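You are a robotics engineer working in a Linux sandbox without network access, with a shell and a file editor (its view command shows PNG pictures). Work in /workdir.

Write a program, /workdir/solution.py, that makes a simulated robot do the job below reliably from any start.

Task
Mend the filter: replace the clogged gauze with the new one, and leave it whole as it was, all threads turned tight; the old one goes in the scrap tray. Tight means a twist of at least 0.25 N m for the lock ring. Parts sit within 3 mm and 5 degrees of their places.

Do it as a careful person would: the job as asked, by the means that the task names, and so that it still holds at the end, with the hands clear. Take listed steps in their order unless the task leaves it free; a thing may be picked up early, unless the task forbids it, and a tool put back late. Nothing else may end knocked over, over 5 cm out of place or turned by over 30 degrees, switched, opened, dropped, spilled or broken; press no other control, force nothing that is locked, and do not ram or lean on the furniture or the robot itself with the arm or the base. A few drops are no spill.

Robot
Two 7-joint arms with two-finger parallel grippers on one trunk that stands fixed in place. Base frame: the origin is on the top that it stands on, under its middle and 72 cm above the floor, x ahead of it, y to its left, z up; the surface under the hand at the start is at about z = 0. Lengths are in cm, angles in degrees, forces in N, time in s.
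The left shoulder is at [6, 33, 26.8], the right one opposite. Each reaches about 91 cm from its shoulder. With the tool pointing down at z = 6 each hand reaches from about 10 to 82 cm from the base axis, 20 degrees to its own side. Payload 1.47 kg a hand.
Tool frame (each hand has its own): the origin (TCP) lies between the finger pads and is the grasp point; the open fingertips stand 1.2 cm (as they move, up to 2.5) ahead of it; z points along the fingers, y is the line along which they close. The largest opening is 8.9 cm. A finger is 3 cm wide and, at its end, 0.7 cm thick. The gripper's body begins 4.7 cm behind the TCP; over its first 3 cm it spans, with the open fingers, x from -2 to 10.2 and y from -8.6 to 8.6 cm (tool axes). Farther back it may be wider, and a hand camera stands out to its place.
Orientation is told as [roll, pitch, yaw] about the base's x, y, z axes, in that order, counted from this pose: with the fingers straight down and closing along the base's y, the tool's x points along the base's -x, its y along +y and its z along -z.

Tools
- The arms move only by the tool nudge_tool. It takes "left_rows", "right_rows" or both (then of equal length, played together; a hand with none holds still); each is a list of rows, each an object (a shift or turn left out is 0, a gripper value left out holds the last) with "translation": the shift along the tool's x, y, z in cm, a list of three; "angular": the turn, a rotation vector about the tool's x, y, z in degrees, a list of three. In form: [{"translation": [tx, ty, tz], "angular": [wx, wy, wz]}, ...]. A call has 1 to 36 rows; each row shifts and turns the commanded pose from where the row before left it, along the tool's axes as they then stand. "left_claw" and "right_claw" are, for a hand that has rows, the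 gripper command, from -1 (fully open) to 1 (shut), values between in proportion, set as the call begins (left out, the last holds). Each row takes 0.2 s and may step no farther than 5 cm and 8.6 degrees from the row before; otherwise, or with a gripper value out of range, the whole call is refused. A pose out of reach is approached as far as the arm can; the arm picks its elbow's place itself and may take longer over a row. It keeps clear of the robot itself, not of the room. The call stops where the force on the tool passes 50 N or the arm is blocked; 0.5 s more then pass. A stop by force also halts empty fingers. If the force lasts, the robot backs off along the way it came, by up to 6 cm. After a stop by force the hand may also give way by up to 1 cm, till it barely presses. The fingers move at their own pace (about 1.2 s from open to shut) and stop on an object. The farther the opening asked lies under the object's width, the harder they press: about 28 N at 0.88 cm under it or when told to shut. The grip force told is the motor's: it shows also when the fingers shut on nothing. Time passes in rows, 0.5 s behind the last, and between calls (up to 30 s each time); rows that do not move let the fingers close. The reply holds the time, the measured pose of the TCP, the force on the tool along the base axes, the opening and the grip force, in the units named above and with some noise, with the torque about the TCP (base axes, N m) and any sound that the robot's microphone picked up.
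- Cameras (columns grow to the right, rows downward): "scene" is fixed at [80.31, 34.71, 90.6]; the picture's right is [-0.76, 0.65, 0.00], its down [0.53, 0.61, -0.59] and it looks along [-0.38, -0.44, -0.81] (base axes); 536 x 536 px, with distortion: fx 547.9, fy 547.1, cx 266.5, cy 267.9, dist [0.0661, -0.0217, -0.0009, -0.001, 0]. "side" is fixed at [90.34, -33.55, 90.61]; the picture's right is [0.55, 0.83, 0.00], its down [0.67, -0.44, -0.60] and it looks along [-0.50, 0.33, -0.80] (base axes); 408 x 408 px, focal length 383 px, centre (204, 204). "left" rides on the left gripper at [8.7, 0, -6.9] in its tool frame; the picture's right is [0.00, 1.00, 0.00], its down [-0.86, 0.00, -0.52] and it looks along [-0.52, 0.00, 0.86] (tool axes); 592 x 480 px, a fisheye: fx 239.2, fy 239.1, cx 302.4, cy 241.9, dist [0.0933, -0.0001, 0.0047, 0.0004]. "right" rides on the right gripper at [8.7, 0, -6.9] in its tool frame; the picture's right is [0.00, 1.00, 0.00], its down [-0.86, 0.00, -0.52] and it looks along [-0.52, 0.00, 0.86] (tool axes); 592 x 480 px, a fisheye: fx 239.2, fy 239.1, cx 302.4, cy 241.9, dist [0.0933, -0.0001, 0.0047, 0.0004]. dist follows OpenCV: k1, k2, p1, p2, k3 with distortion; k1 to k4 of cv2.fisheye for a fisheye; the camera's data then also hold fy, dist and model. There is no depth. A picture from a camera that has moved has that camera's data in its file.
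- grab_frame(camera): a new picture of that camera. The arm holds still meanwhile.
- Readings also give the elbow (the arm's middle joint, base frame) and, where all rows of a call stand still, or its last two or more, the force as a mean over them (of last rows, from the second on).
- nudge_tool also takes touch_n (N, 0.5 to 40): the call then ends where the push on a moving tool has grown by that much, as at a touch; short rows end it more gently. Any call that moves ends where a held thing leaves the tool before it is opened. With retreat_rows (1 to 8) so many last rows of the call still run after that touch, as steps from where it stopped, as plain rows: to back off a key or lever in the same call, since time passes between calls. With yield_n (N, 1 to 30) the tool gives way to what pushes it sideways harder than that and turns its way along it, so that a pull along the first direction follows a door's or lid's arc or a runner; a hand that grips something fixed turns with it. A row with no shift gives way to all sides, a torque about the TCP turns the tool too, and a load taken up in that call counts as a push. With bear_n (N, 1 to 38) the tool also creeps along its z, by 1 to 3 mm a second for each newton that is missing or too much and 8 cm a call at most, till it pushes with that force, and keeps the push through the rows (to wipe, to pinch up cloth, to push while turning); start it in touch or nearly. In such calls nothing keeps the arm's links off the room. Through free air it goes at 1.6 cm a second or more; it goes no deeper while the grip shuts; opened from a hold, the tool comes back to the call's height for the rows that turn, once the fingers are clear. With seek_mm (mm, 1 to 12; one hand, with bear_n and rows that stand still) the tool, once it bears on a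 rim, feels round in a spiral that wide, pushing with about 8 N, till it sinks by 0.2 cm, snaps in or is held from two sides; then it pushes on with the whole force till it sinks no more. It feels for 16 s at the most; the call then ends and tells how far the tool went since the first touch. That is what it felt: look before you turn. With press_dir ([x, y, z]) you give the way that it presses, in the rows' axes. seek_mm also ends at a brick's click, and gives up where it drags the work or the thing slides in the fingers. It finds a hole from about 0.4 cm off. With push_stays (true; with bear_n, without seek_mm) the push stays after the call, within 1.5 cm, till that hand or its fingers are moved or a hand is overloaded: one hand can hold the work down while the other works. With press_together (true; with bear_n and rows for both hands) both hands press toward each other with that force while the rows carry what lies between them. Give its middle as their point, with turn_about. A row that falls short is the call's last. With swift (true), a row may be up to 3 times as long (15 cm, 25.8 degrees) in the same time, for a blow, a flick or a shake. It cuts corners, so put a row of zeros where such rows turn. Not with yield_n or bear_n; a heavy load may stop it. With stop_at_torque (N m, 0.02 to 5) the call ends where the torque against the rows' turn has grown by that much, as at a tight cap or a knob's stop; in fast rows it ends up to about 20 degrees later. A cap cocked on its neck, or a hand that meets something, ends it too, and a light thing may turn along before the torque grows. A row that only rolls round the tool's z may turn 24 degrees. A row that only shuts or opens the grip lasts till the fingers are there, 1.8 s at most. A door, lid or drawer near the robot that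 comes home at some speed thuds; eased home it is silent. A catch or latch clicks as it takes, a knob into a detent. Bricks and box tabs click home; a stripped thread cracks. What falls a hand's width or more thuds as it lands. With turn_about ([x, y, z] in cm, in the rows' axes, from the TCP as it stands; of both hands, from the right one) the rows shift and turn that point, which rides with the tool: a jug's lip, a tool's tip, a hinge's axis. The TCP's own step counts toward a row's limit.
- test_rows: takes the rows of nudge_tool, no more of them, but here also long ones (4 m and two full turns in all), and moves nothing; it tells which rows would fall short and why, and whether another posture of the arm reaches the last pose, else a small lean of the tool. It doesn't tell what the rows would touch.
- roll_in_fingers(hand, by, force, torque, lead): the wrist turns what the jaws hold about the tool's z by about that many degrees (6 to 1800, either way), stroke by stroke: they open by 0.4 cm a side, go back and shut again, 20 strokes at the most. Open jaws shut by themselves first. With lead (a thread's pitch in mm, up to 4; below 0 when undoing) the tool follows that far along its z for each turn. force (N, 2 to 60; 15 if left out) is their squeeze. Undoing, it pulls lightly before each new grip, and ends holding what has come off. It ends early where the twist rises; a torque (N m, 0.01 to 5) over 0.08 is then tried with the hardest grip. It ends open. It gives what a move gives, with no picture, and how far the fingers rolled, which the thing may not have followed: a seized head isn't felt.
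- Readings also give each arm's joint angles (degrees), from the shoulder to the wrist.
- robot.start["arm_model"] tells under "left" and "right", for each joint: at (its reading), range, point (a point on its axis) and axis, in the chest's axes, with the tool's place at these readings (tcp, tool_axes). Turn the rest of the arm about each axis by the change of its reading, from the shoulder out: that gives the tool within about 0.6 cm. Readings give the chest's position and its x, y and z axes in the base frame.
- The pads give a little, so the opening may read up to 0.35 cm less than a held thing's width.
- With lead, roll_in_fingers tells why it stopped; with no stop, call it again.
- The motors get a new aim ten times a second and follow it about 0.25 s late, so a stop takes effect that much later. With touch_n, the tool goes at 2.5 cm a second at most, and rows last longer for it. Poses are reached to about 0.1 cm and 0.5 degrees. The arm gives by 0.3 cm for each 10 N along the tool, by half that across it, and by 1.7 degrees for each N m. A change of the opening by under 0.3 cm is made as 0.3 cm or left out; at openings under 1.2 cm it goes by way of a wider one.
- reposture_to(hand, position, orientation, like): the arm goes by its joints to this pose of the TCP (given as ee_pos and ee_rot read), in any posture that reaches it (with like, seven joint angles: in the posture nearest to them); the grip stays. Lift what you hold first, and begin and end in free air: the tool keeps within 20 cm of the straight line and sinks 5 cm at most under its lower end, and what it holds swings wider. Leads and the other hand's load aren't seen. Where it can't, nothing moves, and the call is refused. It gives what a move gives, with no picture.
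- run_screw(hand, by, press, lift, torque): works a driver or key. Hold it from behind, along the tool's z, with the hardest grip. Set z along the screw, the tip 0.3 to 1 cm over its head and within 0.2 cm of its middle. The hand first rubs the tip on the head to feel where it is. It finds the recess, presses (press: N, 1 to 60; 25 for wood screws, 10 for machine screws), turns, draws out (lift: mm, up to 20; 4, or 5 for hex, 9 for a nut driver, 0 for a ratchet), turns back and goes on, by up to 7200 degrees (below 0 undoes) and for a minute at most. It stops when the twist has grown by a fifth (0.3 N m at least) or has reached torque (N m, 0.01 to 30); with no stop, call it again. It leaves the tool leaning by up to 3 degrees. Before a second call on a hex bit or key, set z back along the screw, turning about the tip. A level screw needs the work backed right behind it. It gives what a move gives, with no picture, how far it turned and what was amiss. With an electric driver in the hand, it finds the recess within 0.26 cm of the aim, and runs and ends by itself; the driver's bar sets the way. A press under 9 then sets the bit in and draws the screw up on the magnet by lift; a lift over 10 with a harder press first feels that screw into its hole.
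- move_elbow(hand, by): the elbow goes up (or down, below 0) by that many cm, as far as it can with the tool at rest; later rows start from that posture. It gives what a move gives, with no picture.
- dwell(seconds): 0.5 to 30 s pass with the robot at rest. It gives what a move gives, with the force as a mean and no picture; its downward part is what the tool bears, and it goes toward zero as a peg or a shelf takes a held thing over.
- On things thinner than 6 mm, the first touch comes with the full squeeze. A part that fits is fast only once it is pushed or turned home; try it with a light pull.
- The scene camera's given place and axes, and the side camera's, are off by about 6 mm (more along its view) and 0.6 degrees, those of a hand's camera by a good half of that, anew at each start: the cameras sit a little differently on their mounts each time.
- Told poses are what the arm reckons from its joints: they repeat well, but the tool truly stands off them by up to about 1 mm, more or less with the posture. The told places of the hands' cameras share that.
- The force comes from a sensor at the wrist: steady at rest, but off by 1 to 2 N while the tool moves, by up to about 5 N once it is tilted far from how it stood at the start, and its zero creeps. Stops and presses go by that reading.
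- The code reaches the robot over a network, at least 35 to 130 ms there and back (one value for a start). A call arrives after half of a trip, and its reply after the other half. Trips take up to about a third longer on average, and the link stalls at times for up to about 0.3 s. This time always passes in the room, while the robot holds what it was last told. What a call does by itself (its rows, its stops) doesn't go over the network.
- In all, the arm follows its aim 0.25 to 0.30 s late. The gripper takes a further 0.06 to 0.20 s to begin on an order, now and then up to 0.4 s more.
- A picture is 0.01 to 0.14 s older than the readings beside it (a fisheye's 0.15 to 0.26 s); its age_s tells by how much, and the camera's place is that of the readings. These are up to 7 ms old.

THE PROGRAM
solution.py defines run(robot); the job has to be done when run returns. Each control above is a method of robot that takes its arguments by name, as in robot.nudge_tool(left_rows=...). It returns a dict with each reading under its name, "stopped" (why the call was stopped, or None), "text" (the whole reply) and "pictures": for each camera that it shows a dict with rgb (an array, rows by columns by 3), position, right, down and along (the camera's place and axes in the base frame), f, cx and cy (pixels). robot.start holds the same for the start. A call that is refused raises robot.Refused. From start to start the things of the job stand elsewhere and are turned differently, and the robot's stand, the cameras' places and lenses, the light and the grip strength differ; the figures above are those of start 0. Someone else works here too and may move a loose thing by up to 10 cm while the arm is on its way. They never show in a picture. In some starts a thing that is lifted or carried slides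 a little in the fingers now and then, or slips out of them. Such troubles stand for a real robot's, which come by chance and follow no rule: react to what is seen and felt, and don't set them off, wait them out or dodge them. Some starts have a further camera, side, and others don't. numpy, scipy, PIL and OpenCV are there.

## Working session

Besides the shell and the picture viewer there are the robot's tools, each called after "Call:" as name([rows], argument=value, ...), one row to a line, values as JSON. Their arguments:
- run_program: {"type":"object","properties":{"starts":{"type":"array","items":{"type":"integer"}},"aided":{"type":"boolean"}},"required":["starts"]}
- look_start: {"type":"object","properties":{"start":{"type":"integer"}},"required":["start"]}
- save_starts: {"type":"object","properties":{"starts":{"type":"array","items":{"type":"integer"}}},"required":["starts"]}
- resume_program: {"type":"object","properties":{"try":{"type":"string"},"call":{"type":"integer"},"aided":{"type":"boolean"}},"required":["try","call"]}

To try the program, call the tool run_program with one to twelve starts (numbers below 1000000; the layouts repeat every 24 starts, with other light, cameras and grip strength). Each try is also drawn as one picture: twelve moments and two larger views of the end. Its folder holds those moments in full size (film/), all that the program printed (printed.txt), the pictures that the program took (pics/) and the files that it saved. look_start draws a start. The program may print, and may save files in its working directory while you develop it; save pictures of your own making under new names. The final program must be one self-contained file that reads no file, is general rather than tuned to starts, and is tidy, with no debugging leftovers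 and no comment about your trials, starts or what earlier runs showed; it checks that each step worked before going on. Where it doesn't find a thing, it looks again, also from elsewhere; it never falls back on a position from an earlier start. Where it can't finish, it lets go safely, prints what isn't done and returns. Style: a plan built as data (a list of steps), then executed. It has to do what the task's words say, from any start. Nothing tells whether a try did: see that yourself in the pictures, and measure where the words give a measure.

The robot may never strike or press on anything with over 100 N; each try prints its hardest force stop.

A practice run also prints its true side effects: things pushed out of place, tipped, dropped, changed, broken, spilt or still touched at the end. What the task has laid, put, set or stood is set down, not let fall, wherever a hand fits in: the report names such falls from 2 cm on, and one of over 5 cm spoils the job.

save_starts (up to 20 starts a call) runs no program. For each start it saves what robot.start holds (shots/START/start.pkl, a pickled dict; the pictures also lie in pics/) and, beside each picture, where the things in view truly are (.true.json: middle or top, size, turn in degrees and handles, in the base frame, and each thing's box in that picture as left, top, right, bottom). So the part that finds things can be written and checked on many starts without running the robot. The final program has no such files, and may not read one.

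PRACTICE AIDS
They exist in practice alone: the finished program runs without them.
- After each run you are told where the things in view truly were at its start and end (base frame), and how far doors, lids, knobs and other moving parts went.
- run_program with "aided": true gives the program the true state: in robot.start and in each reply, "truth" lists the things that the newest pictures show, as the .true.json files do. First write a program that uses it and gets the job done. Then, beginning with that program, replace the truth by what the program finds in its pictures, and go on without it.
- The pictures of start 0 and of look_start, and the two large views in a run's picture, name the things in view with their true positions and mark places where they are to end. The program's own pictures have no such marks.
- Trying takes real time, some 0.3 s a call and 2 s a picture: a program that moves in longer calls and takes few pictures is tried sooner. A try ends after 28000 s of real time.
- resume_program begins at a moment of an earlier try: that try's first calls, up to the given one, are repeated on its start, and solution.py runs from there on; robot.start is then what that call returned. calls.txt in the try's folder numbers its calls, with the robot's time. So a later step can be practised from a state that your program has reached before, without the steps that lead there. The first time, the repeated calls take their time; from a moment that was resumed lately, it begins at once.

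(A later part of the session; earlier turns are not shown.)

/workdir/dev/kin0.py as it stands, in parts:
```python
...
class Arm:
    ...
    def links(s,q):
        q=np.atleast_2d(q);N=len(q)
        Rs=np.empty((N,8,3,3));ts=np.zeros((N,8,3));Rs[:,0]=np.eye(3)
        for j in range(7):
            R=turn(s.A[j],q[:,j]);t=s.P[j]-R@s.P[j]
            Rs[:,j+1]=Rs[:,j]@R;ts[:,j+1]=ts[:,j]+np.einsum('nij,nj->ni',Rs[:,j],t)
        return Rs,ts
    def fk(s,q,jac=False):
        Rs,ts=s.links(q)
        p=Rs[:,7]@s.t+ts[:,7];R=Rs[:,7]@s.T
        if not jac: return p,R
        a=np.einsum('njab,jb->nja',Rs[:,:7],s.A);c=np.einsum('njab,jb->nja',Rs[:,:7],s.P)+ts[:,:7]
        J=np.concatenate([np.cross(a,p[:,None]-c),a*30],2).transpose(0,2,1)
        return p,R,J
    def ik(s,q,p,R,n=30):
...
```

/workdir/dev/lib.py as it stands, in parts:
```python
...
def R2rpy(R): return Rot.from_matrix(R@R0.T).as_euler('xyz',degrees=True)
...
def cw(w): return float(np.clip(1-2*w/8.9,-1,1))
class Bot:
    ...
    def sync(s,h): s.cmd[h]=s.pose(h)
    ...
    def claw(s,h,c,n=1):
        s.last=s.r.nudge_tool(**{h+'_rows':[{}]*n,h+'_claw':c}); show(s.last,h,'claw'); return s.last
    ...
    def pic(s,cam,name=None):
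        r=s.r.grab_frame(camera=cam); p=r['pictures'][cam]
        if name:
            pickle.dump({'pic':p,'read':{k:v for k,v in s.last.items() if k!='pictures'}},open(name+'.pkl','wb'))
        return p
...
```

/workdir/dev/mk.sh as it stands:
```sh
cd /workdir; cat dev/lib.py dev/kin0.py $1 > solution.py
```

Call:
run_program(starts=[21], aided=true)

```text
start 21: the program ran to its end; ended at 116 s after 97 calls; force stops 0; side effects: none; picture: runs/019_start21/film.png
truly, at the start (base frame, cm): gauze middle [3.4, -16.8, 2.9], turned 86.0 degrees; filter canister middle [6.0, 15.0, 11.3], turned 90.0 degrees; magnet rod middle [6.0, 15.0, 13.9], turned 90.0 degrees; lock ring middle [6.0, 15.0, 7.3], turned 90.0 degrees; scrap top [1.0, 50.0, 0.4], turned 103.0 degrees
truly, at the end (base frame, cm): gauze middle [3.4, -16.8, 2.9], turned 86.0 degrees; filter canister middle [6.0, 15.0, 11.3], turned 90.0 degrees; magnet rod middle [6.0, 15.0, 13.9], turned 90.0 degrees; lock ring middle [6.0, 15.0, 7.3], turned 90.0 degrees; scrap top [1.0, 50.0, 0.4], turned 103.0 degrees
6 -23. ] -> [ -25.4   52.5   48.6   87.3  -43.5   60.6 -105.7] None
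[ -25.4   52.5   48.6   87.3  -43.5   60.6 -105.7] -> [-15.3  45.7  33.1  88.3 -28.8  54.9 -22.9] None
[-15.3  45.7  33.1  88.3 -28.8  54.9 -22.9] -> [ -3.   41.3  16.5  89.6 -14.3  51.3  58.7] None
[ -3.   41.3  16.5  89.6 -14.3  51.3  58.7] -> [ 1.030e+01  4.020e+01 -3.000e-01  8.970e+01  1.000e-01  5.040e+01
  1.401e+02] None
[ 1.030e+01  4.020e+01 -3.000e-01  8.970e+01  1.000e-01  5.040e+01
  1.401e+02] -> [ 10.9  32.6  -1.   84.7   0.5  62.9 139.7] None
[ 10.9  32.6  -1.   84.7   0.5  62.9 139.7] -> [  9.9  40.2   0.2  89.6  -0.4  50.5 140.2] None
[  9.9  40.2   0.2  89.6  -0.4  50.5 140.2] -> [  8.8  67.5  -0.6  40.8   0.4  72.  138.4] None
[  8.8  67.5  -0.6  40.8   0.4  72.  138.4] -> [  1.4  63.4  -1.6  48.1   1.1  68.7 130.3] None
[  1.4  63.4  -1.6  48.1   1.1  68.7 130.3] -> [  9.7  40.1   0.5  89.7  -1.   50.3 140.9] None
[  9.7  40.1   0.5  89.7  -1.   50.3 140.9] -> [ 19.2  75.   -8.9  27.7  -8.7 102.9 144.9] None
[ 19.2  75.   -8.9  27.7  -8.7 102.9 144.9] -> [  9.6  35.8  -1.3  99.4  10.9  38.4 130.5] None
refused right [ 24.6565884    2.60334107 -87.69509513   1.24427941 -38.37027392
 176.50872608 -46.75523236] it found no way there; nothing moved
[  9.6  35.8  -1.3  99.4  10.9  38.4 130.5] -> [ 31.3 -20.4 -18.7  25.7  -3.8 166.   26.8] None
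[ 31.3 -20.4 -18.7  25.7  -3.8 166.   26.8] -> [ 31.3 -20.3 -18.6  25.7  -3.9 166.   26.8] None
[ 31.3 -20.3 -18.6  25.7  -3.9 166.   26.8] -> [ 31.3 -20.3 -18.6  25.7  -3.9 166.   26.8] None
[ 31.3 -20.3 -18.6  25.7  -3.9 166.   26.8] -> [ 31.3 -20.3 -18.6  25.7  -3.9 166.   26.8] None
[ 31.3 -20.3 -18.6  25.7  -3.9 166.   26.8] -> [ 31.3 -20.3 -18.6  25.7  -3.9 166.   26.8] None
[ 31.3 -20.3 -18.6  25.7  -3.9 166.   26.8] -> [ 31.3 -20.3 -18.6  25.7  -3.9 166.   26.8] None
[ 31.3 -20.3 -18.6  25.7  -3.9 166.   26.8] -> [ 31.3 -20.3 -18.6  25.7  -3.9 166.   26.8] None
[ 31.3 -20.3 -18.6  25.7  -3.9 166.   26.8] -> [ 31.3 -20.3 -18.6  25.7  -3.9 166.   26.8] None
[ 31.3 -20.3 -18.6  25.7  -3.9 166.   26.8] -> [ 31.3 -20.3 -18.6  25.7  -3.9 166.   26.8] None
[ 31.3 -20.3 -18.6  25.7  -3.9 166.   26.8] -> [ 31.3 -20.3 -18.6  25.7  -3.9 166.   26.8] None
[ 31.3 -20.3 -18.6  25.7  -3.9 166.   26.8] -> [ 31.3 -20.3 -18.6  25.7  -3.9 166.   26.8] None
[ 31.3 -20.3 -18.6  25.7  -3.9 166.   26.8] -> [ 31.3 -20.3 -18.6  25.7  -3.9 166.   26.8] None
[ 31.3 -20.3 -18.6  25.7  -3.9 166.   26.8] -> [ 31.3 -20.3 -18.6  25.7  -3.9 166.   26.8] None
```

```bash
cd /workdir; head -52 runs/019_start21/printed.txt | cut -c1-330
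```

```text
mv right [  0. -20.   0. 100.   0. 120.   0.] dq 131.1 dp 39.2 dt 3.5 qerr [ 0.   0.  -0.1  0.   0.   0.1 -0.2] perr [-0.02 -0.04  0.02] fk [-0.02 -0.01 -0.02] None []
mv right [   0.  -20.    0.  100.    0.  120. -170.] dq 169.8 dp 0.1 dt 4.2 qerr [ 3.6 -0.1 -2.5  0.1 -0.7 -0.1  1.1] perr [ 0.01 -0.01 -0.  ] fk [-0.01  0.01 -0.02] None []
mv right [  0. -20.   0. 100.   0. 120. 170.] dq 338.9 dp 0.0 dt 7.5 qerr [-3.5  0.   2.6  0.   0.5  0.  -0.8] perr [ 0.01 -0.01  0.01] fk [-0.    0.01 -0.02] None []
mv right [  0. -20.   0. 100.   0. 120. 160.] dq 9.2 dp 0.0 dt 1.2 qerr [-1.8  0.1  1.4  0.   0.2  0.  -0.5] perr [ 0.03  0.   -0.  ] fk [ 0.    0.01 -0.05] None []
mv right [ 0.  0.  0. 90.  0. 90.  0.] dq 159.5 dp 21.6 dt 4.0 qerr [ 5.9  0.  -5.9  0.   0.   0.   0.1] perr [ 0.02  0.05 -0.02] fk [-0.02 -0.05  0.02] None []
mv right [10. 10.  0. 60.  0. 50.  0.] dq 40.0 dp 35.2 dt 1.7 qerr [ 0.6  0.4 -0.7 -0.7  0.2  0.7  0.1] perr [0.02 0.01 0.  ] fk [ 0.02  0.04 -0.1 ] None []
mv right [-30.  10.   0.  60.   0.  50.   0.] dq 40.6 dp 44.5 dt 1.8 qerr [ 1.6 -0.2 -2.1  0.3  1.  -0.2 -0.6] perr [-0.11 -0.1   0.  ] fk [0.04 0.1  0.03] None []
mv right [-30.  20.  60.  70. -20.  60.   0.] dq 62.1 dp 53.7 dt 2.9 qerr [-0.3  0.1  0.4  0.1 -0.3 -0.2  0.3] perr [ 0.05 -0.01 -0.01] fk [ 0.   -0.01  0.03] None []
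mv right [ 30.  20. -60.  70.  20.  60.   0.] dq 120.4 dp 36.4 dt 4.1 qerr [-0.8 -0.7  1.6  0.2 -1.3 -0.3  0.6] perr [-0.02  0.03  0.  ] fk [-0.03 -0.06  0.03] None []
mv right [-30.  20.  60.  70. -20.  60.   0.] dq 118.4 dp 36.5 dt 3.3 qerr [-0.8  0.3  1.2  0.2 -0.8  0.   0.5] perr [ 0.   -0.01 -0.01] fk [-0.01 -0.02 -0.06] None []
mv right [ 0.  0.  0. 60.  0. 60. 90.] dq 89.5 dp 29.6 dt 2.7 qerr [-8.4  0.2  8.4 -0.3  0.   0.3  0. ] perr [ 0.07 -0.01 -0.03] fk [-0.03 -0.01 -0.03] None []
mv right [-90.   0.   0.  60.   0.  60.  90.] dq 81.6 dp 79.5 dt 3.2 qerr [ 38.8  -0.2 -38.3   0.4  -0.7  -0.3   0.4] perr [ 0.19  0.02 -0.02] fk [-0.01 -0.05 -0.05] None []
mv right [ 0.  0.  0. 60.  0. 60. 90.] dq 51.2 dp 79.4 dt 2.8 qerr [-4.7  0.   4.5  0.1  0.1  0.1 -0.2] perr [-0.   -0.23 -0.04] fk [ 0.03  0.07 -0.09] None []
mv right [ -8.3  34.7 -50.3  -2.   55.7 138.7 115.2] dq 78.6 dp 20.7 dt 2.8 qerr [ 16.2 -25.7  35.3  50.3 -50.6 -23.6  -1.3] perr [-0.02  0.02 -0.01] fk [ 0.02 -0.01 -0.04] None []
[  7.9   9.  -15.   48.3   5.1 115.1 113.9] -> [ -0.2  23.6 -10.6  21.3   9.  128.  108.6] None
[ -0.2  23.6 -10.6  21.3   9.  128.  108.6] -> [ -0.3  23.5 -10.5  21.5   9.1 127.9 107.6] None
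[ -0.3  23.5 -10.5  21.5   9.1 127.9 107.6] -> [ -0.3  23.5 -10.6  21.5   9.1 127.9 108.2] None
[ -0.3  23.5 -10.6  21.5   9.1 127.9 108.2] -> [ -0.4  23.4 -10.4  21.6   9.1 127.9 107.2] None
[ -0.4  23.4 -10.4  21.6   9.1 127.9 107.2] -> [ -0.5  23.4 -10.3  21.7   9.2 127.9 106.7] None
[ -0.5  23.4 -10.3  21.7   9.2 127.9 106.7] -> [ -0.4  23.4 -10.3  21.7   9.2 127.9 106.7] None
[ -0.4  23.4 -10.3  21.7   9.2 127.9 106.7] -> [ -0.8  24.3 -10.2  20.    9.4 128.6 106.8] None
[ -0.8  24.3 -10.2  20.    9.4 128.6 106.8] -> [ -0.3  23.3 -10.6  22.    9.2 127.7 106.7] None
[ -0.3  23.3 -10.6  22.    9.2 127.7 106.7] -> [ -0.3  23.3 -10.6  21.9   9.2 127.8 106.7] None
[ -0.3  23.3 -10.6  21.9   9.2 127.8 106.7] -> [ -0.3  23.3 -10.6  21.9   9.2 127.8 106.7] None
[ -0.3  23.3 -10.6  21.9   9.2 127.8 106.7] -> [ -0.3  23.3 -10.6  21.9   9.2 127.8 106.7] None
[ -0.3  23.3 -10.6  21.9   9.2 127.8 106.7] -> [ -0.3  23.3 -10.6  21.9   9.2 127.8 106.7] None
[ -0.3  23.3 -10.6  21.9   9.2 127.8 106.7] -> [ -0.3  23.3 -10.6  21.9   9.2 127.8 106.7] None
mv right [ 23.5  52.5  53.    1.1 -58.6 128.9 131. ] dq 67.8 dp 27.4 dt 2.0 qerr [ 0.2  0.2 -3.1 -0.5  2.8 -0.1 -0.2] perr [0.01 0.01 0.03] fk [-0.03 -0.01 -0.03] None []
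[ 23.7  52.7  49.9   0.6 -55.8 128.8 130.8] -> [  9.2  44.8  55.4  23.3 -47.2 121.7 129. ] None
[  9.2  44.8  55.4  23.3 -47.2 121.7 129. ] -> [  9.6  44.5  53.6  23.1 -46.  121.2 124.3] None
[  9.6  44.5  53.6  23.1 -46.  121.2 124.3] -> [ 10.2  44.7  52.8  22.2 -45.8 121.4 125.2] None
[ 10.2  44.7  52.8  22.2 -45.8 121.4 125.2] -> [  8.4  41.9  46.9  26.9 -38.9 118.5 121.2] None
[  8.4  41.9  46.9  26.9 -38.9 118.5 121.2] -> [  9.4  42.8  46.8  25.  -39.5 119.3 119.8] None
[  9.4  42.8  46.8  25.  -39.5 119.3 119.8] -> [ 11.3  44.   46.   21.7 -40.4 120.5 119. ] None
[ 11.3  44.   46.   21.7 -40.4 120.5 119. ] -> [ 11.2  44.   46.   21.8 -40.4 120.5 119. ] None
[ 11.2  44.   46.   21.8 -40.4 120.5 119. ] -> [ 11.2  44.   46.   21.8 -40.4 120.5 119. ] None
[ 11.2  44.   46.   21.8 -40.4 120.5 119. ] -> [ 11.2  44.   46.   21.8 -40.4 120.5 119. ] None
[ 11.2  44.   46.   21.8 -40.4 120.5 119. ] -> [ 11.2  44.   45.9  21.8 -40.3 120.4 118.9] None
[ 11.2  44.   45.9  21.8 -40.3 120.4 118.9] -> [ 11.2  44.   45.9  21.8 -40.3 120.4 118.9] None
[ 11.2  44.   45.9  21.8 -40.3 120.4 118.9] -> [ 11.2  44.   45.9  21.8 -40.3 120.4 118.9] None
[ 11.2  44.   45.9  21.8 -40.3 120.4 118.9] -> [ 11.2  44.   45.9  21.8 -40.3 120.4 118.9] None
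mv right [ 10.  40.  -0.  90.  -0.  50. 140.] dq 70.4 dp 39.1 dt 2.2 qerr [-0.6  0.   0.7  0.1 -0.2 -0.2 -0.1] perr [0.03 0.01 0.02] fk [-0.02  0.05 -0.05] None []
[  9.4  40.    0.7  90.1  -0.2  49.8 139.9] -> [ -2.5  41.2  16.   89.9 -14.1  50.9  58.6] None
[ -2.5  41.2  16.   89.9 -14.1  50.9  58.6] -> [-15.2  45.4  32.9  88.7 -28.7  54.6 -23. ] None
[-15.2  45.4  32.9  88.7 -28.7  54.6 -23. ] -> [ -25.4   52.5   48.6   87.3  -43.5   60.6 -105.7] None
[ -25.4   52.5   48.6   87.3  -43.5   60.6 -105.7] -> [-15.3  45.7  33.1  88.3 -28.8  54.9 -22.9] None
[-15.3  45.7  33.1  88.3 -28.8  54.9 -22.9] -> [ -3.   41.3  16.5  89.6 -14.3  51.3  58.7] None
[ -3.   41.3  16.5  89.6 -14.3  51.3  58.7] -> [ 1.030e+01  4.020e+01 -3.000e-01  8.970e+01  1.000e-01  5.040e+01
  1.401e+02] None
[ 1.030e+01  4.020e+01 -3.000e-01  8.970e+01  1.000e-01  5.040e+01
  1.401e+02] -> [ 10.9  32.6  -1.   84.7   0.5  62.9 139.7] None
[ 10.9  32.6  -1.   84.7   0.5  62.9 139.7] -> [  9.9  40.2   0.2  89.6  -0.4  50.5 140.2] None
```

View /workdir/runs/019_start21/film.png

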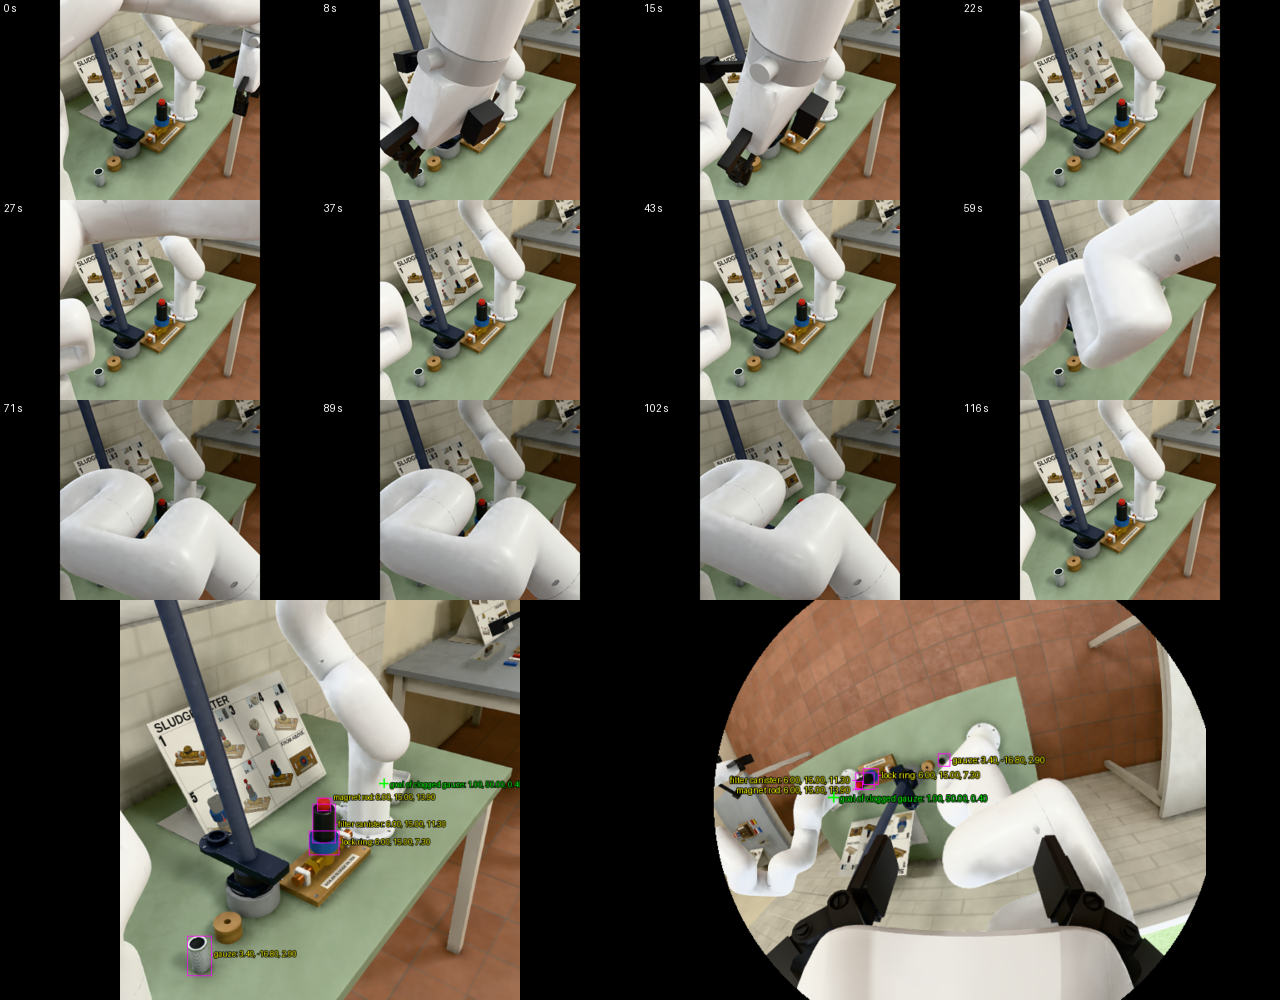

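```bash
cd /workdir; cat > dev/fit1.py <<'EOF'
exec(open('dev/lib.py').read());exec(open('dev/kin0.py').read())
np.set_printoptions(precision=1,suppress=True,linewidth=150)
log,rec=pickle.load(open('runs/019_start21/log.pkl','rb'))
st=pickle.load(open('shots/21/start.pkl','rb'));A=Arm(st,'right')
for h,q0,c0,c1,q1 in rec[26:39]:
    rv=Rot.from_matrix(c0[1].T@c1[1]).as_rotvec();q=q0
    for f in np.linspace(0,1,30)[1:]:
        q,e=A.ik(q,c0[0]+(c1[0]-c0[0])*f,c0[1]@Rot.from_rotvec(rv*f).as_matrix())
    print(q1,q[0]-q1)
EOF
python3 dev/fit1.py; ls runs/019_start21/pics | head -70 | tr '\n' ' '
```

```text
[ -2.5  41.2  16.   89.9 -14.1  50.9  58.6] [-1.7  0.3  1.9 -0.2 -1.   0.3  0.4]
[-15.2  45.4  32.9  88.7 -28.7  54.6 -23. ] [-0.2  0.   0.1  0.1  0.2 -0.3 -0.4]
[ -25.4   52.5   48.6   87.3  -43.5   60.6 -105.7] [ 0.1 -0.4 -0.6  0.3  0.8 -0.7 -0.4]
[-15.3  45.7  33.1  88.3 -28.8  54.9 -22.9] [-0.8  0.1  0.9  0.4 -0.6 -0.3  0. ]
[ -3.   41.3  16.5  89.6 -14.3  51.3  58.7] [-0.2  0.   0.1  0.1  0.3 -0.3 -0.3]
[ 10.3  40.2  -0.3  89.7   0.1  50.4 140.1] [ 0.3 -0.2 -0.4  0.3  0.5 -0.4 -0.4]
[ 10.9  32.6  -1.   84.7   0.5  62.9 139.7] [-0.7 -0.3  0.8  0.5 -0.4 -0.4  0.2]
[  9.9  40.2   0.2  89.6  -0.4  50.5 140.2] [ 0.8 -0.2 -1.1  0.4  1.2 -0.5 -0.7]
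[  8.8  67.5  -0.6  40.8   0.4  72.  138.4] [-0.2 -0.6  0.7  1.  -0.5 -0.7  0.3]
[  1.4  63.4  -1.6  48.1   1.1  68.7 130.3] [-0.4 -0.5  0.8  1.  -0.3 -0.8 -0. ]
[  9.7  40.1   0.5  89.7  -1.   50.3 140.9] [ 0.9 -0.1 -1.2  0.3  1.6 -0.3 -1.3]
[ 19.2  75.   -8.9  27.7  -8.7 102.9 144.9] [  9.9  -7.6 -16.3  20.    9.2  -4.6  -3.7]
[  9.6  35.8  -1.3  99.4  10.9  38.4 130.5] [  -4.9   78.6   -8.  -101.4    1.    97.2   16. ]
000_left.json 000_left.png 000_right.json 000_right.png 000_scene.json 000_scene.png 000_side.json 000_side.png 001_scene.json 001_scene.png 002_side.json 002_side.png 004_scene.json 004_scene.png 005_side.json 005_side.png 007_scene.json 007_scene.png 008_side.json 008_side.png 011_scene.json 011_scene.png 012_side.json 012_side.png 014_scene.json 014_scene.png 015_side.json 015_side.png 017_scene.json 017_scene.png 018_side.json 018_side.png 020_scene.json 020_scene.png 021_side.json 021_side.png 023_scene.json 023_scene.png 024_side.json 024_side.png 026_scene.json 026_scene.png 027_side.json 027_side.png 029_scene.json 029_scene.png 030_side.json 030_side.png 032_scene.json 032_scene.png 033_side.json 033_side.png 035_scene.json 035_scene.png 036_side.json 036_side.png 038_scene.json 038_scene.png 039_side.json 039_side.png 041_scene.json 041_scene.png 042_side.json 042_side.png 
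```

```bash
cd /workdir; cat > dev/e17.py <<'EOF'
def run(robot):
    b=Bot(robot); A={h:Arm(robot.start,h) for h in('left','right')}
    log=[]
    def Q(h): return np.array(b.last[h+'_joint angles'])
    def snap(c):
        log.append({'pic':b.pic(c),'cam':c,'ql':Q('left'),'qr':Q('right'),'wl':b.last['left_width'],'wr':b.last['right_width']})
    def mv(h,q):
        q=np.array(q,float);p,R=A[h].fk(q)
        try:
            b.last=robot.reposture_to(hand=h,position=p[0].tolist(),orientation=R2rpy(R[0]).tolist(),like=q.tolist());b.sync(h)
            print('mv',h,q.round(1),(Q(h)-q).round(1),b.last['stopped'])
        except robot.Refused as e: print('refused',h,q,e)
    def cam(h,pos,at):
        al=np.array(at,float)-pos;al/=np.linalg.norm(al);r=np.cross(al,[0,0,1.]);r/=np.linalg.norm(r);d=np.cross(al,r)
        R=np.column_stack([r,d,al])@np.array([[0,1,0],[-0.857,0,-0.515],[-0.515,0,0.857]])
        R=Rot.from_matrix(R).as_matrix();p=np.array(pos)-R@[8.7,0,-6.9]
        try: b.last=robot.reposture_to(hand=h,position=p.tolist(),orientation=R2rpy(R).tolist());b.sync(h)
        except robot.Refused as e: print('refused',h,e)
    mv('right',[-20,10,0,90,0,80,0])
    cam('left',[28,10,48],[22,-33,28])
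    for q in [[0,10,0,90,0,80,0],[-45,10,0,90,0,80,0],[-90,10,0,90,0,80,0],[-120,10,0,90,0,80,0],[-10,30,0,130,0,20,90]]:
        mv('right',q);snap('left')
    mv('right',[0,10,0,90,0,80,0])
    cam('left',[52,-3,42],[48,-33,28])
    for j in (0,90,170,-90):
        mv('right',[0,10,0,90,0,80,j]);snap('left')
    b.claw('right',cw(3),6);snap('left')
    mv('right',[0,10,0,90,0,80,0]);snap('left')
    b.claw('right',cw(6),6);mv('right',[0,10,0,90,0,80,90]);snap('left')
    mv('left',[-20,10,0,90,0,80,0]);b.claw('right',-1,6)
    cam('right',[28,-10,48],[22,33,28])
    for q in [[0,10,0,90,0,80,0],[-90,10,0,90,0,80,0]]:
        mv('left',q);snap('right')
    cam('right',[35,-30,48],[0,0,25]);snap('right')
    cam('right',[40,0,48],[0,0,25]);snap('right')
    cam('right',[18,-22,25],[0,0,0]);snap('right')
    cam('right',[25,0,25],[0,0,0]);snap('right')
    pickle.dump(log,open('log.pkl','wb'))
EOF
sh dev/mk.sh dev/e17.py
```

```text
(no output)
```

Call:
run_program(starts=[4], aided=true)

```text
start 4: the program ran to its end; ended at 78 s after 44 calls; force stops 0; side effects: none; picture: runs/020_start4/film.png
truly, at the start (base frame, cm): gauze middle [34.3, 9.5, 2.9], turned -62.0 degrees; filter canister middle [21.0, 25.0, 11.3], turned 90.0 degrees; magnet rod middle [21.0, 25.0, 13.9], turned 90.0 degrees; lock ring middle [21.0, 25.0, 7.3], turned 90.0 degrees; scrap top [21.6, 52.0, 0.4], turned 83.0 degrees; magnet stand middle [17.0, 1.0, 1.5], turned 90.0 degrees; scrap tray middle [21.6, 52.0, 1.3], turned 83.0 degrees
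truly, at the end (base frame, cm): gauze middle [34.3, 9.5, 2.9], turned -62.0 degrees; filter canister middle [21.0, 25.0, 11.3], turned 90.0 degrees; magnet rod middle [21.0, 25.0, 13.9], turned 90.0 degrees; lock ring middle [21.0, 25.0, 7.3], turned 90.0 degrees; scrap top [21.6, 52.0, 0.4], turned 83.0 degrees; magnet stand middle [17.0, 1.0, 1.5], turned 90.0 degrees
mv right [-20.  10.   0.  90.   0.  80.   0.] [ 5.1  0.2 -5.9 -0.2  1.2  0.3 -1. ] None
mv right [ 0. 10.  0. 90.  0. 80.  0.] [-3.3  0.3  3.5 -0.4 -0.6  0.3  0.5] None
mv right [-45.  10.   0.  90.   0.  80.   0.] [ 1.5  0.  -2.   0.   0.6 -0.2 -0.5] None
mv right [-90.  10.   0.  90.   0.  80.   0.] [-0.8  0.   1.   0.  -0.1  0.1  0.1] None
mv right [-120.   10.    0.   90.    0.   80.    0.] [ 3.9  0.  -4.2 -0.2  0.7  0.3 -0.5] None
mv right [-10.  30.   0. 130.   0.  20.  90.] [ 1.3  0.  -1.2  0.   1.6 -0.1 -1.3] None
mv right [ 0. 10.  0. 90.  0. 80.  0.] [-1.7 -0.3  1.9  0.3 -0.3 -0.3  0.4] None
mv right [ 0. 10.  0. 90.  0. 80.  0.] [-1.7 -0.2  1.8  0.3 -0.3 -0.3  0.4] None
mv right [ 0. 10.  0. 90.  0. 80. 90.] [ 3.8 -0.1 -4.2  0.1  0.6 -0.1 -0.2] None
mv right [  0.  10.   0.  90.   0.  80. 170.] [ 3.1  0.1 -3.5 -0.1  0.4  0.1 -0.4] None
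mv right [  0.  10.   0.  90.   0.  80. -90.] [-1.3  0.   1.3 -0.1  0.   0.1  0. ] None
claw t 42.5 r [58.93, -33.06, 31.75] [0.0, 0.2, -90.1] F [0.1, 0.2, -0.2] T [-0.03, 0.03, 0.0] w 2.97 g 0.1 q [-1, 10, 1, 90, 0, 80, -90] 
mv right [ 0. 10.  0. 90.  0. 80.  0.] [ 3.9  0.1 -4.5 -0.1  0.8  0.1 -0.5] None
claw t 47.7 r [58.93, -33.03, 31.75] [0.0, -0.1, 179.9] F [0.0, -0.1, 0.0] T [0.03, 0.0, 0.0] w 5.96 g 0.1 q [4, 10, -4, 90, 1, 80, 0] 
mv right [ 0. 10.  0. 90.  0. 80. 90.] [ 3.7  0.  -4.2  0.   0.9  0.  -0.6] None
mv left [-20.  10.   0.  90.   0.  80.   0.] [ 1.3 -0.1 -1.6  0.1  0.4 -0.2 -0.4] None
claw t 56.4 r [58.96, -33.07, 31.77] [-0.1, -0.2, 90.0] F [0.4, 0.0, 0.0] T [0.0, 0.06, 0.0] w 8.89 g 0.0 q [4, 10, -4, 90, 1, 80, 89] 
mv left [ 0. 10.  0. 90.  0. 80.  0.] [ 0.   0.1  0.2 -0.1 -0.2  0.2  0.1] None
mv left [-90.  10.   0.  90.   0.  80.   0.] [-1.7 -0.1  1.9  0.3 -0.3 -0.3  0.1] None
```

```bash
cd /workdir; cat > dev/cam0.py <<'EOF'
class View:
    def __init__(s,pic):
        s.rgb=pic['rgb'];s.o=np.array(pic['position'],float)
        s.R=Rot.from_matrix(np.column_stack([pic['right'],pic['down'],pic['along']])).as_matrix()
        s.f=np.array([pic['f'],pic.get('fy',pic['f'])]);s.c=np.array([pic['cx'],pic['cy']])
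        s.fish=pic.get('model')=='fisheye';s.k=np.r_[pic.get('dist',[]),np.zeros(5)][:5]
    def project(s,P):
        X=(np.asarray(P,float)-s.o)@s.R;k=s.k
        if s.fish:
            r=np.hypot(X[...,0],X[...,1])+1e-9;t=np.arctan2(r,X[...,2]);t2=t*t
            u=X[...,:2]*(t*(1+t2*(k[0]+t2*(k[1]+t2*(k[2]+t2*k[3]))))/r)[...,None]
        else:
            x,y=X[...,0]/X[...,2],X[...,1]/X[...,2];r2=x*x+y*y;g=1+r2*(k[0]+r2*(k[1]+r2*k[4]))
            u=np.stack([x*g+2*k[2]*x*y+k[3]*(r2+2*x*x),y*g+k[2]*(r2+2*y*y)+2*k[3]*x*y],-1)
        return u*s.f+s.c
EOF
cat > dev/ov.py <<'EOF'
import sys
exec(open('dev/lib.py').read());exec(open('dev/kin0.py').read());exec(open('dev/cam0.py').read());exec(open('dev/shape.py').read())
log=pickle.load(open('runs/020_start4/log.pkl','rb'))
st=pickle.load(open('shots/4/start.pkl','rb'));A={h:Arm(st,h) for h in('left','right')}
def spheres(h,q,w):
    a=A[h];Rs,ts=a.links(q);out=[]
    for l,p0,p1,r in LINKS:
        n=int(np.ceil(np.linalg.norm(np.subtract(p1,p0))/(r*0.9)))+1
        for p in np.linspace(p0,p1,n):
            out.append((Rs[0,l]@(p*[1,a.mirror,1]+a.P[0])+ts[0,l],r,l))
    p,R=a.fk(q)
    for p0,p1,r in hand(w):
        n=int(np.ceil(np.linalg.norm(np.subtract(p1,p0))/(r*0.9)))+1
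        for x in np.linspace(p0,p1,n): out.append((p[0]+R[0]@x,r,7))
    return out
def mast():
    return [(x,r,0) for p0,p1,r in MAST for x in np.linspace(p0,p1,int(np.ceil(np.linalg.norm(np.subtract(p1,p0))/(r*0.9)))+1)]
cols=[(0,0,255),(0,200,0),(255,0,0),(0,200,255),(255,0,255),(255,200,0),(0,100,255),(0,255,255)]
sc=float(sys.argv[1]);ims=[]
for i in map(int,sys.argv[3:]):
    e=log[i];v=View(e['pic']);im=cv2.resize(v.rgb[...,::-1],None,fx=sc,fy=sc,interpolation=cv2.INTER_CUBIC)
    h='right' if e['cam']=='left' else 'left'
    S=spheres(h,e['q'+h[0]],e['w'+h[0]])+mast()
    for l in range(8):
        m=np.zeros(im.shape[:2],np.uint8)
        for c,r,ll in S:
            if ll!=l: continue
            d=c-v.o;D=np.linalg.norm(d);d/=D;a=np.cross(d,[0,0,1.]);a/=np.linalg.norm(a);bb=np.cross(d,a);t=np.linspace(0,6.283,30)[:,None]
            pts=c+r/np.sqrt(1-(r/D)**2)*(a*np.cos(t)+bb*np.sin(t))
            cv2.fillPoly(m,[np.round((v.project(pts)+.5)*sc).astype(np.int32)],255)
        cv2.drawContours(im,cv2.findContours(m,cv2.RETR_EXTERNAL,cv2.CHAIN_APPROX_NONE)[0],-1,cols[l],1)
    x0,x1,y0,y1=eval(sys.argv[2]);ims.append(im[int(y0*sc):int(y1*sc),int(x0*sc):int(x1*sc)])
c=2 if len(ims)<5 else 3
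while len(ims)%c: ims.append(np.zeros_like(ims[0]))
cv2.imwrite('view/a.png',np.vstack([np.hstack(ims[i:i+c]) for i in range(0,len(ims),c)]))
EOF
cat > dev/shape.py <<'EOF'
LINKS=[(0,(0,0,-25),(0,0,-12),4.8),(1,(0,0,-10),(0,2,0),5.2),(2,(0,7,0),(0,7,5),5),(2,(0,7,5),(0,0,16),5),(3,(0,0,18),(5.25,-2,29.3),4.8),(4,(5.25,-7,29.3),(-2.5,-3,38),4.5),(4,(-2.5,0,38),(-2.5,0,47),4.3),(5,(-2.5,0,48),(-2.5,4,63.5),4),(6,(-2.5,-2,63.5),(-10.1,0,63.5),4),(6,(-10.1,0,63.5),(-10.1,0,72),4.2)]
def hand(w): return [((0,0,-14),(0,0,-9),4),((8.7,0,-7.5),(8.7,0,-7.5),2)]
MAST=[((0,0,2),(0,0,2),4),((0,0,8),(-10,3,78),2.5)]
EOF
python3 dev/ov.py 2.2 "(100,520,0,380)" 0 2 1 3
```

```text
(no output)
```

View /workdir/view/a.png

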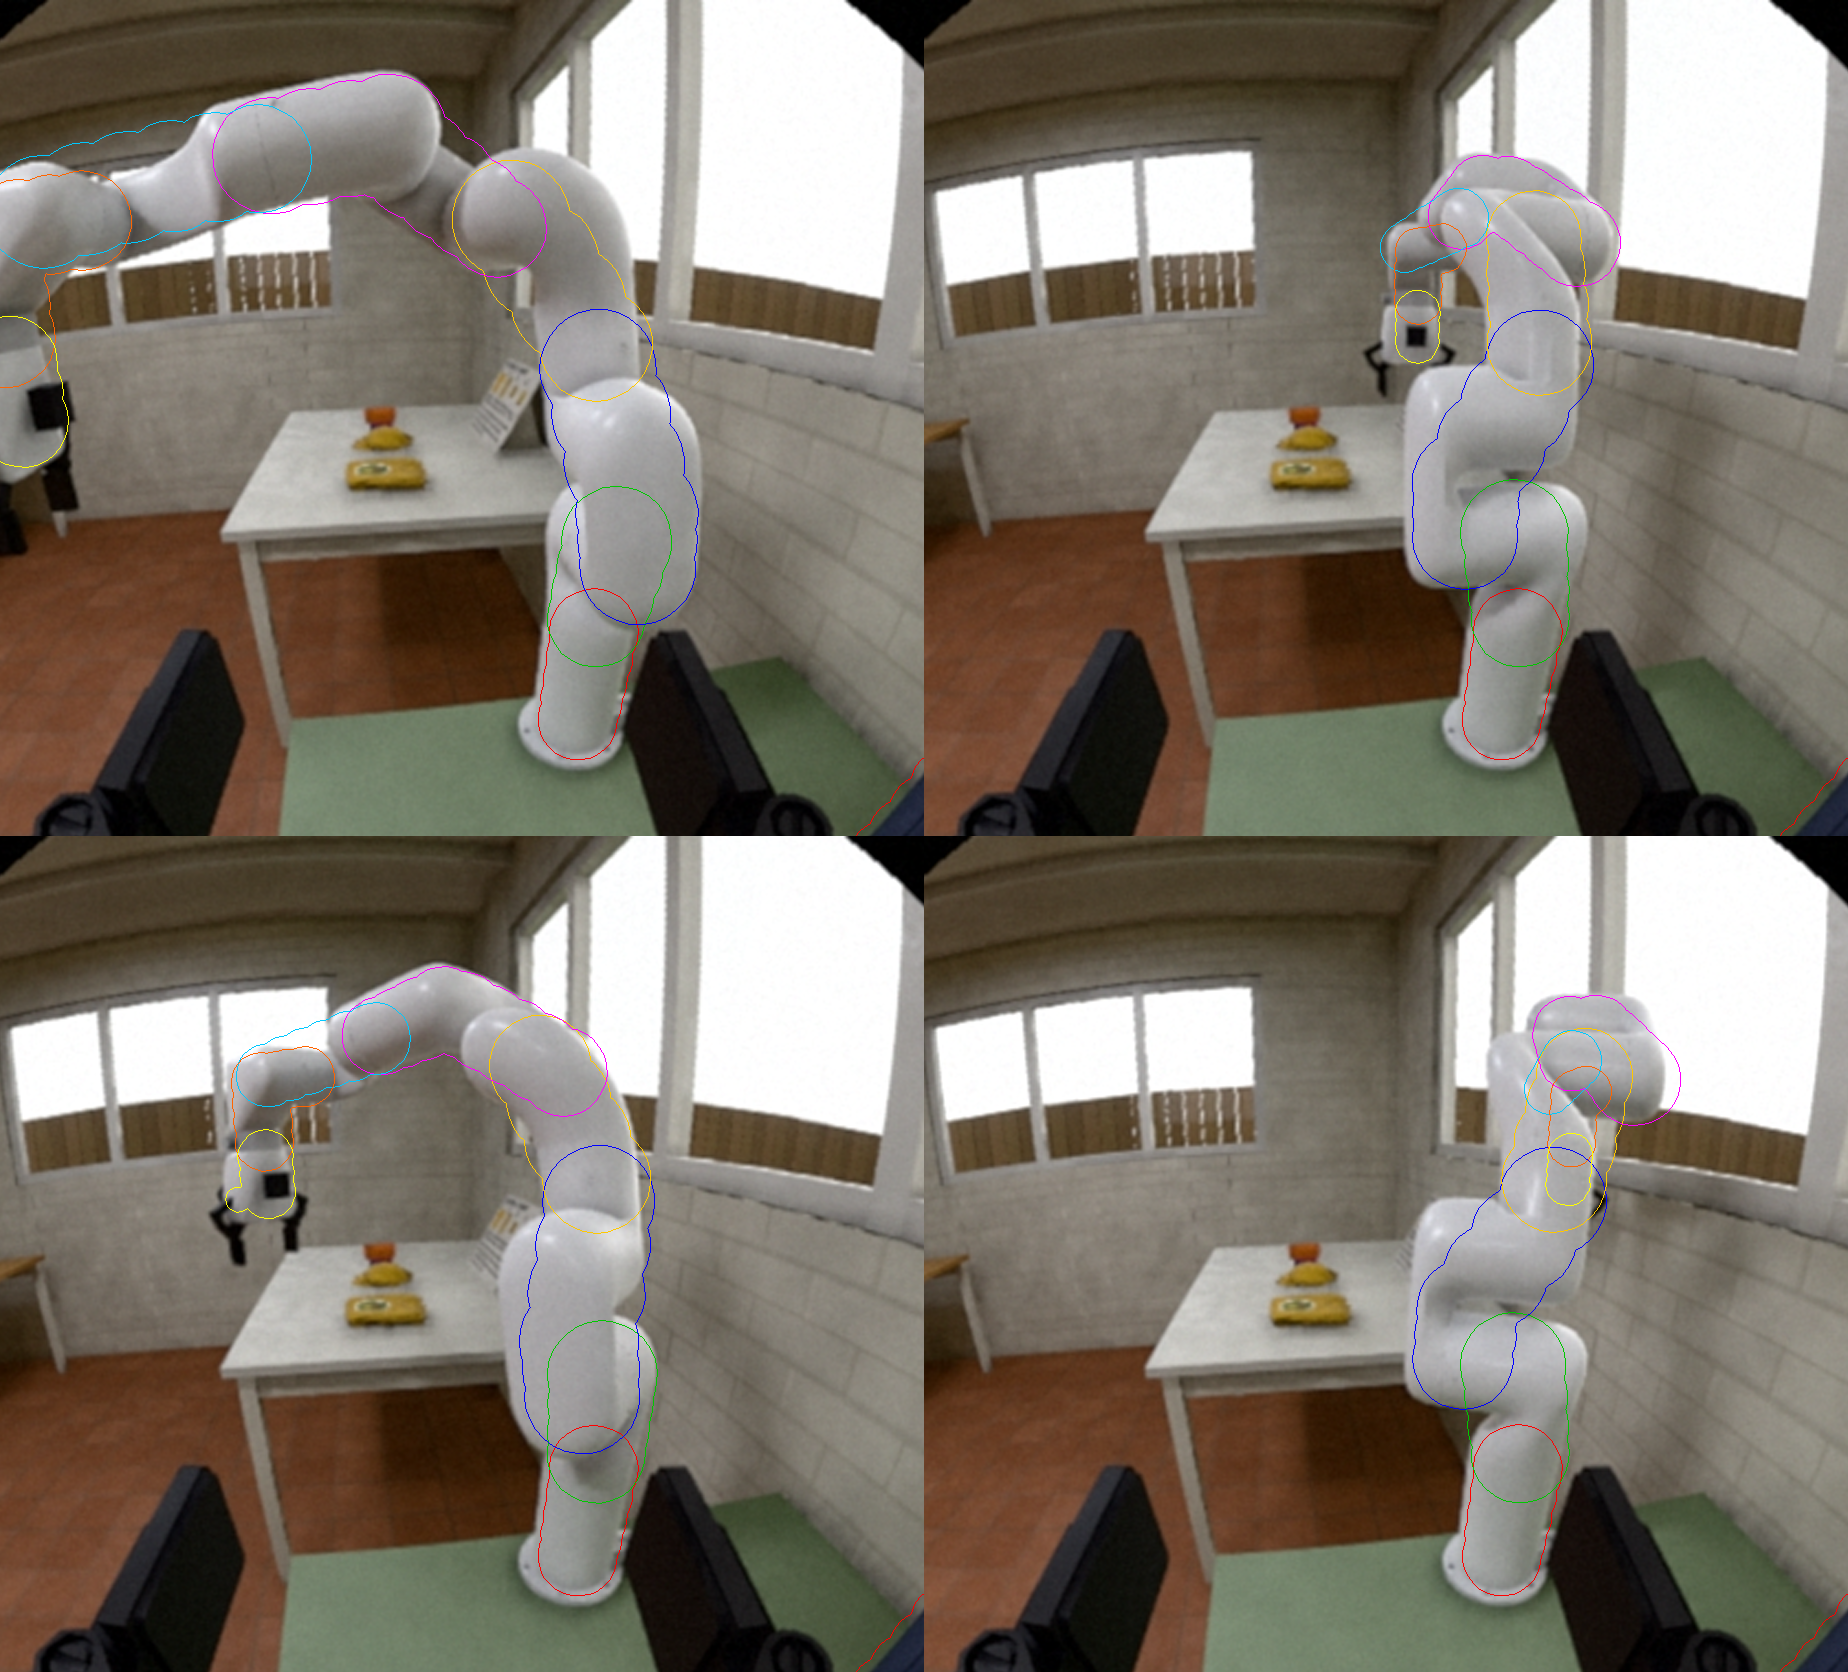

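```bash
cd /workdir; cat > dev/shape.py <<'EOF'
LINKS=[(0,(0,0,-25),(0,0,-13),4.8),(1,(0,0,-9),(0,-1.5,0),5.2),(2,(0,7.5,0),(0,7.5,11),5.2),(2,(0,3,11),(0,0,11),4.8),(2,(0,0,16),(0,0,16),4.5),(3,(0,0,20),(0,1,24),4.4),(3,(5.25,2,29.3),(5.25,-2,29.3),4.6),(4,(5.25,-6,29.3),(-2.5,-6,40),4.5),(4,(-2.5,-2,40.5),(-2.5,0,48),4.4),(5,(-2.5,-1,51),(-2.5,-4,63.5),4),(6,(-2.5,2,63.5),(-10.1,1,63.5),4),(6,(-10.1,0,67),(-10.1,0,72),4.2)]
def hand(w): return [((0,0,-14),(0,0,-9),4),((8.7,0,-7.5),(8.7,0,-7.5),2)]
MAST=[((0,0,2),(0,0,2),4),((0,0,8),(-10,3,78),2.5)]
EOF
python3 dev/ov.py 2.4 "(170,430,0,340)" 5 6 7 8 9 11
```

```text
(no output)
```

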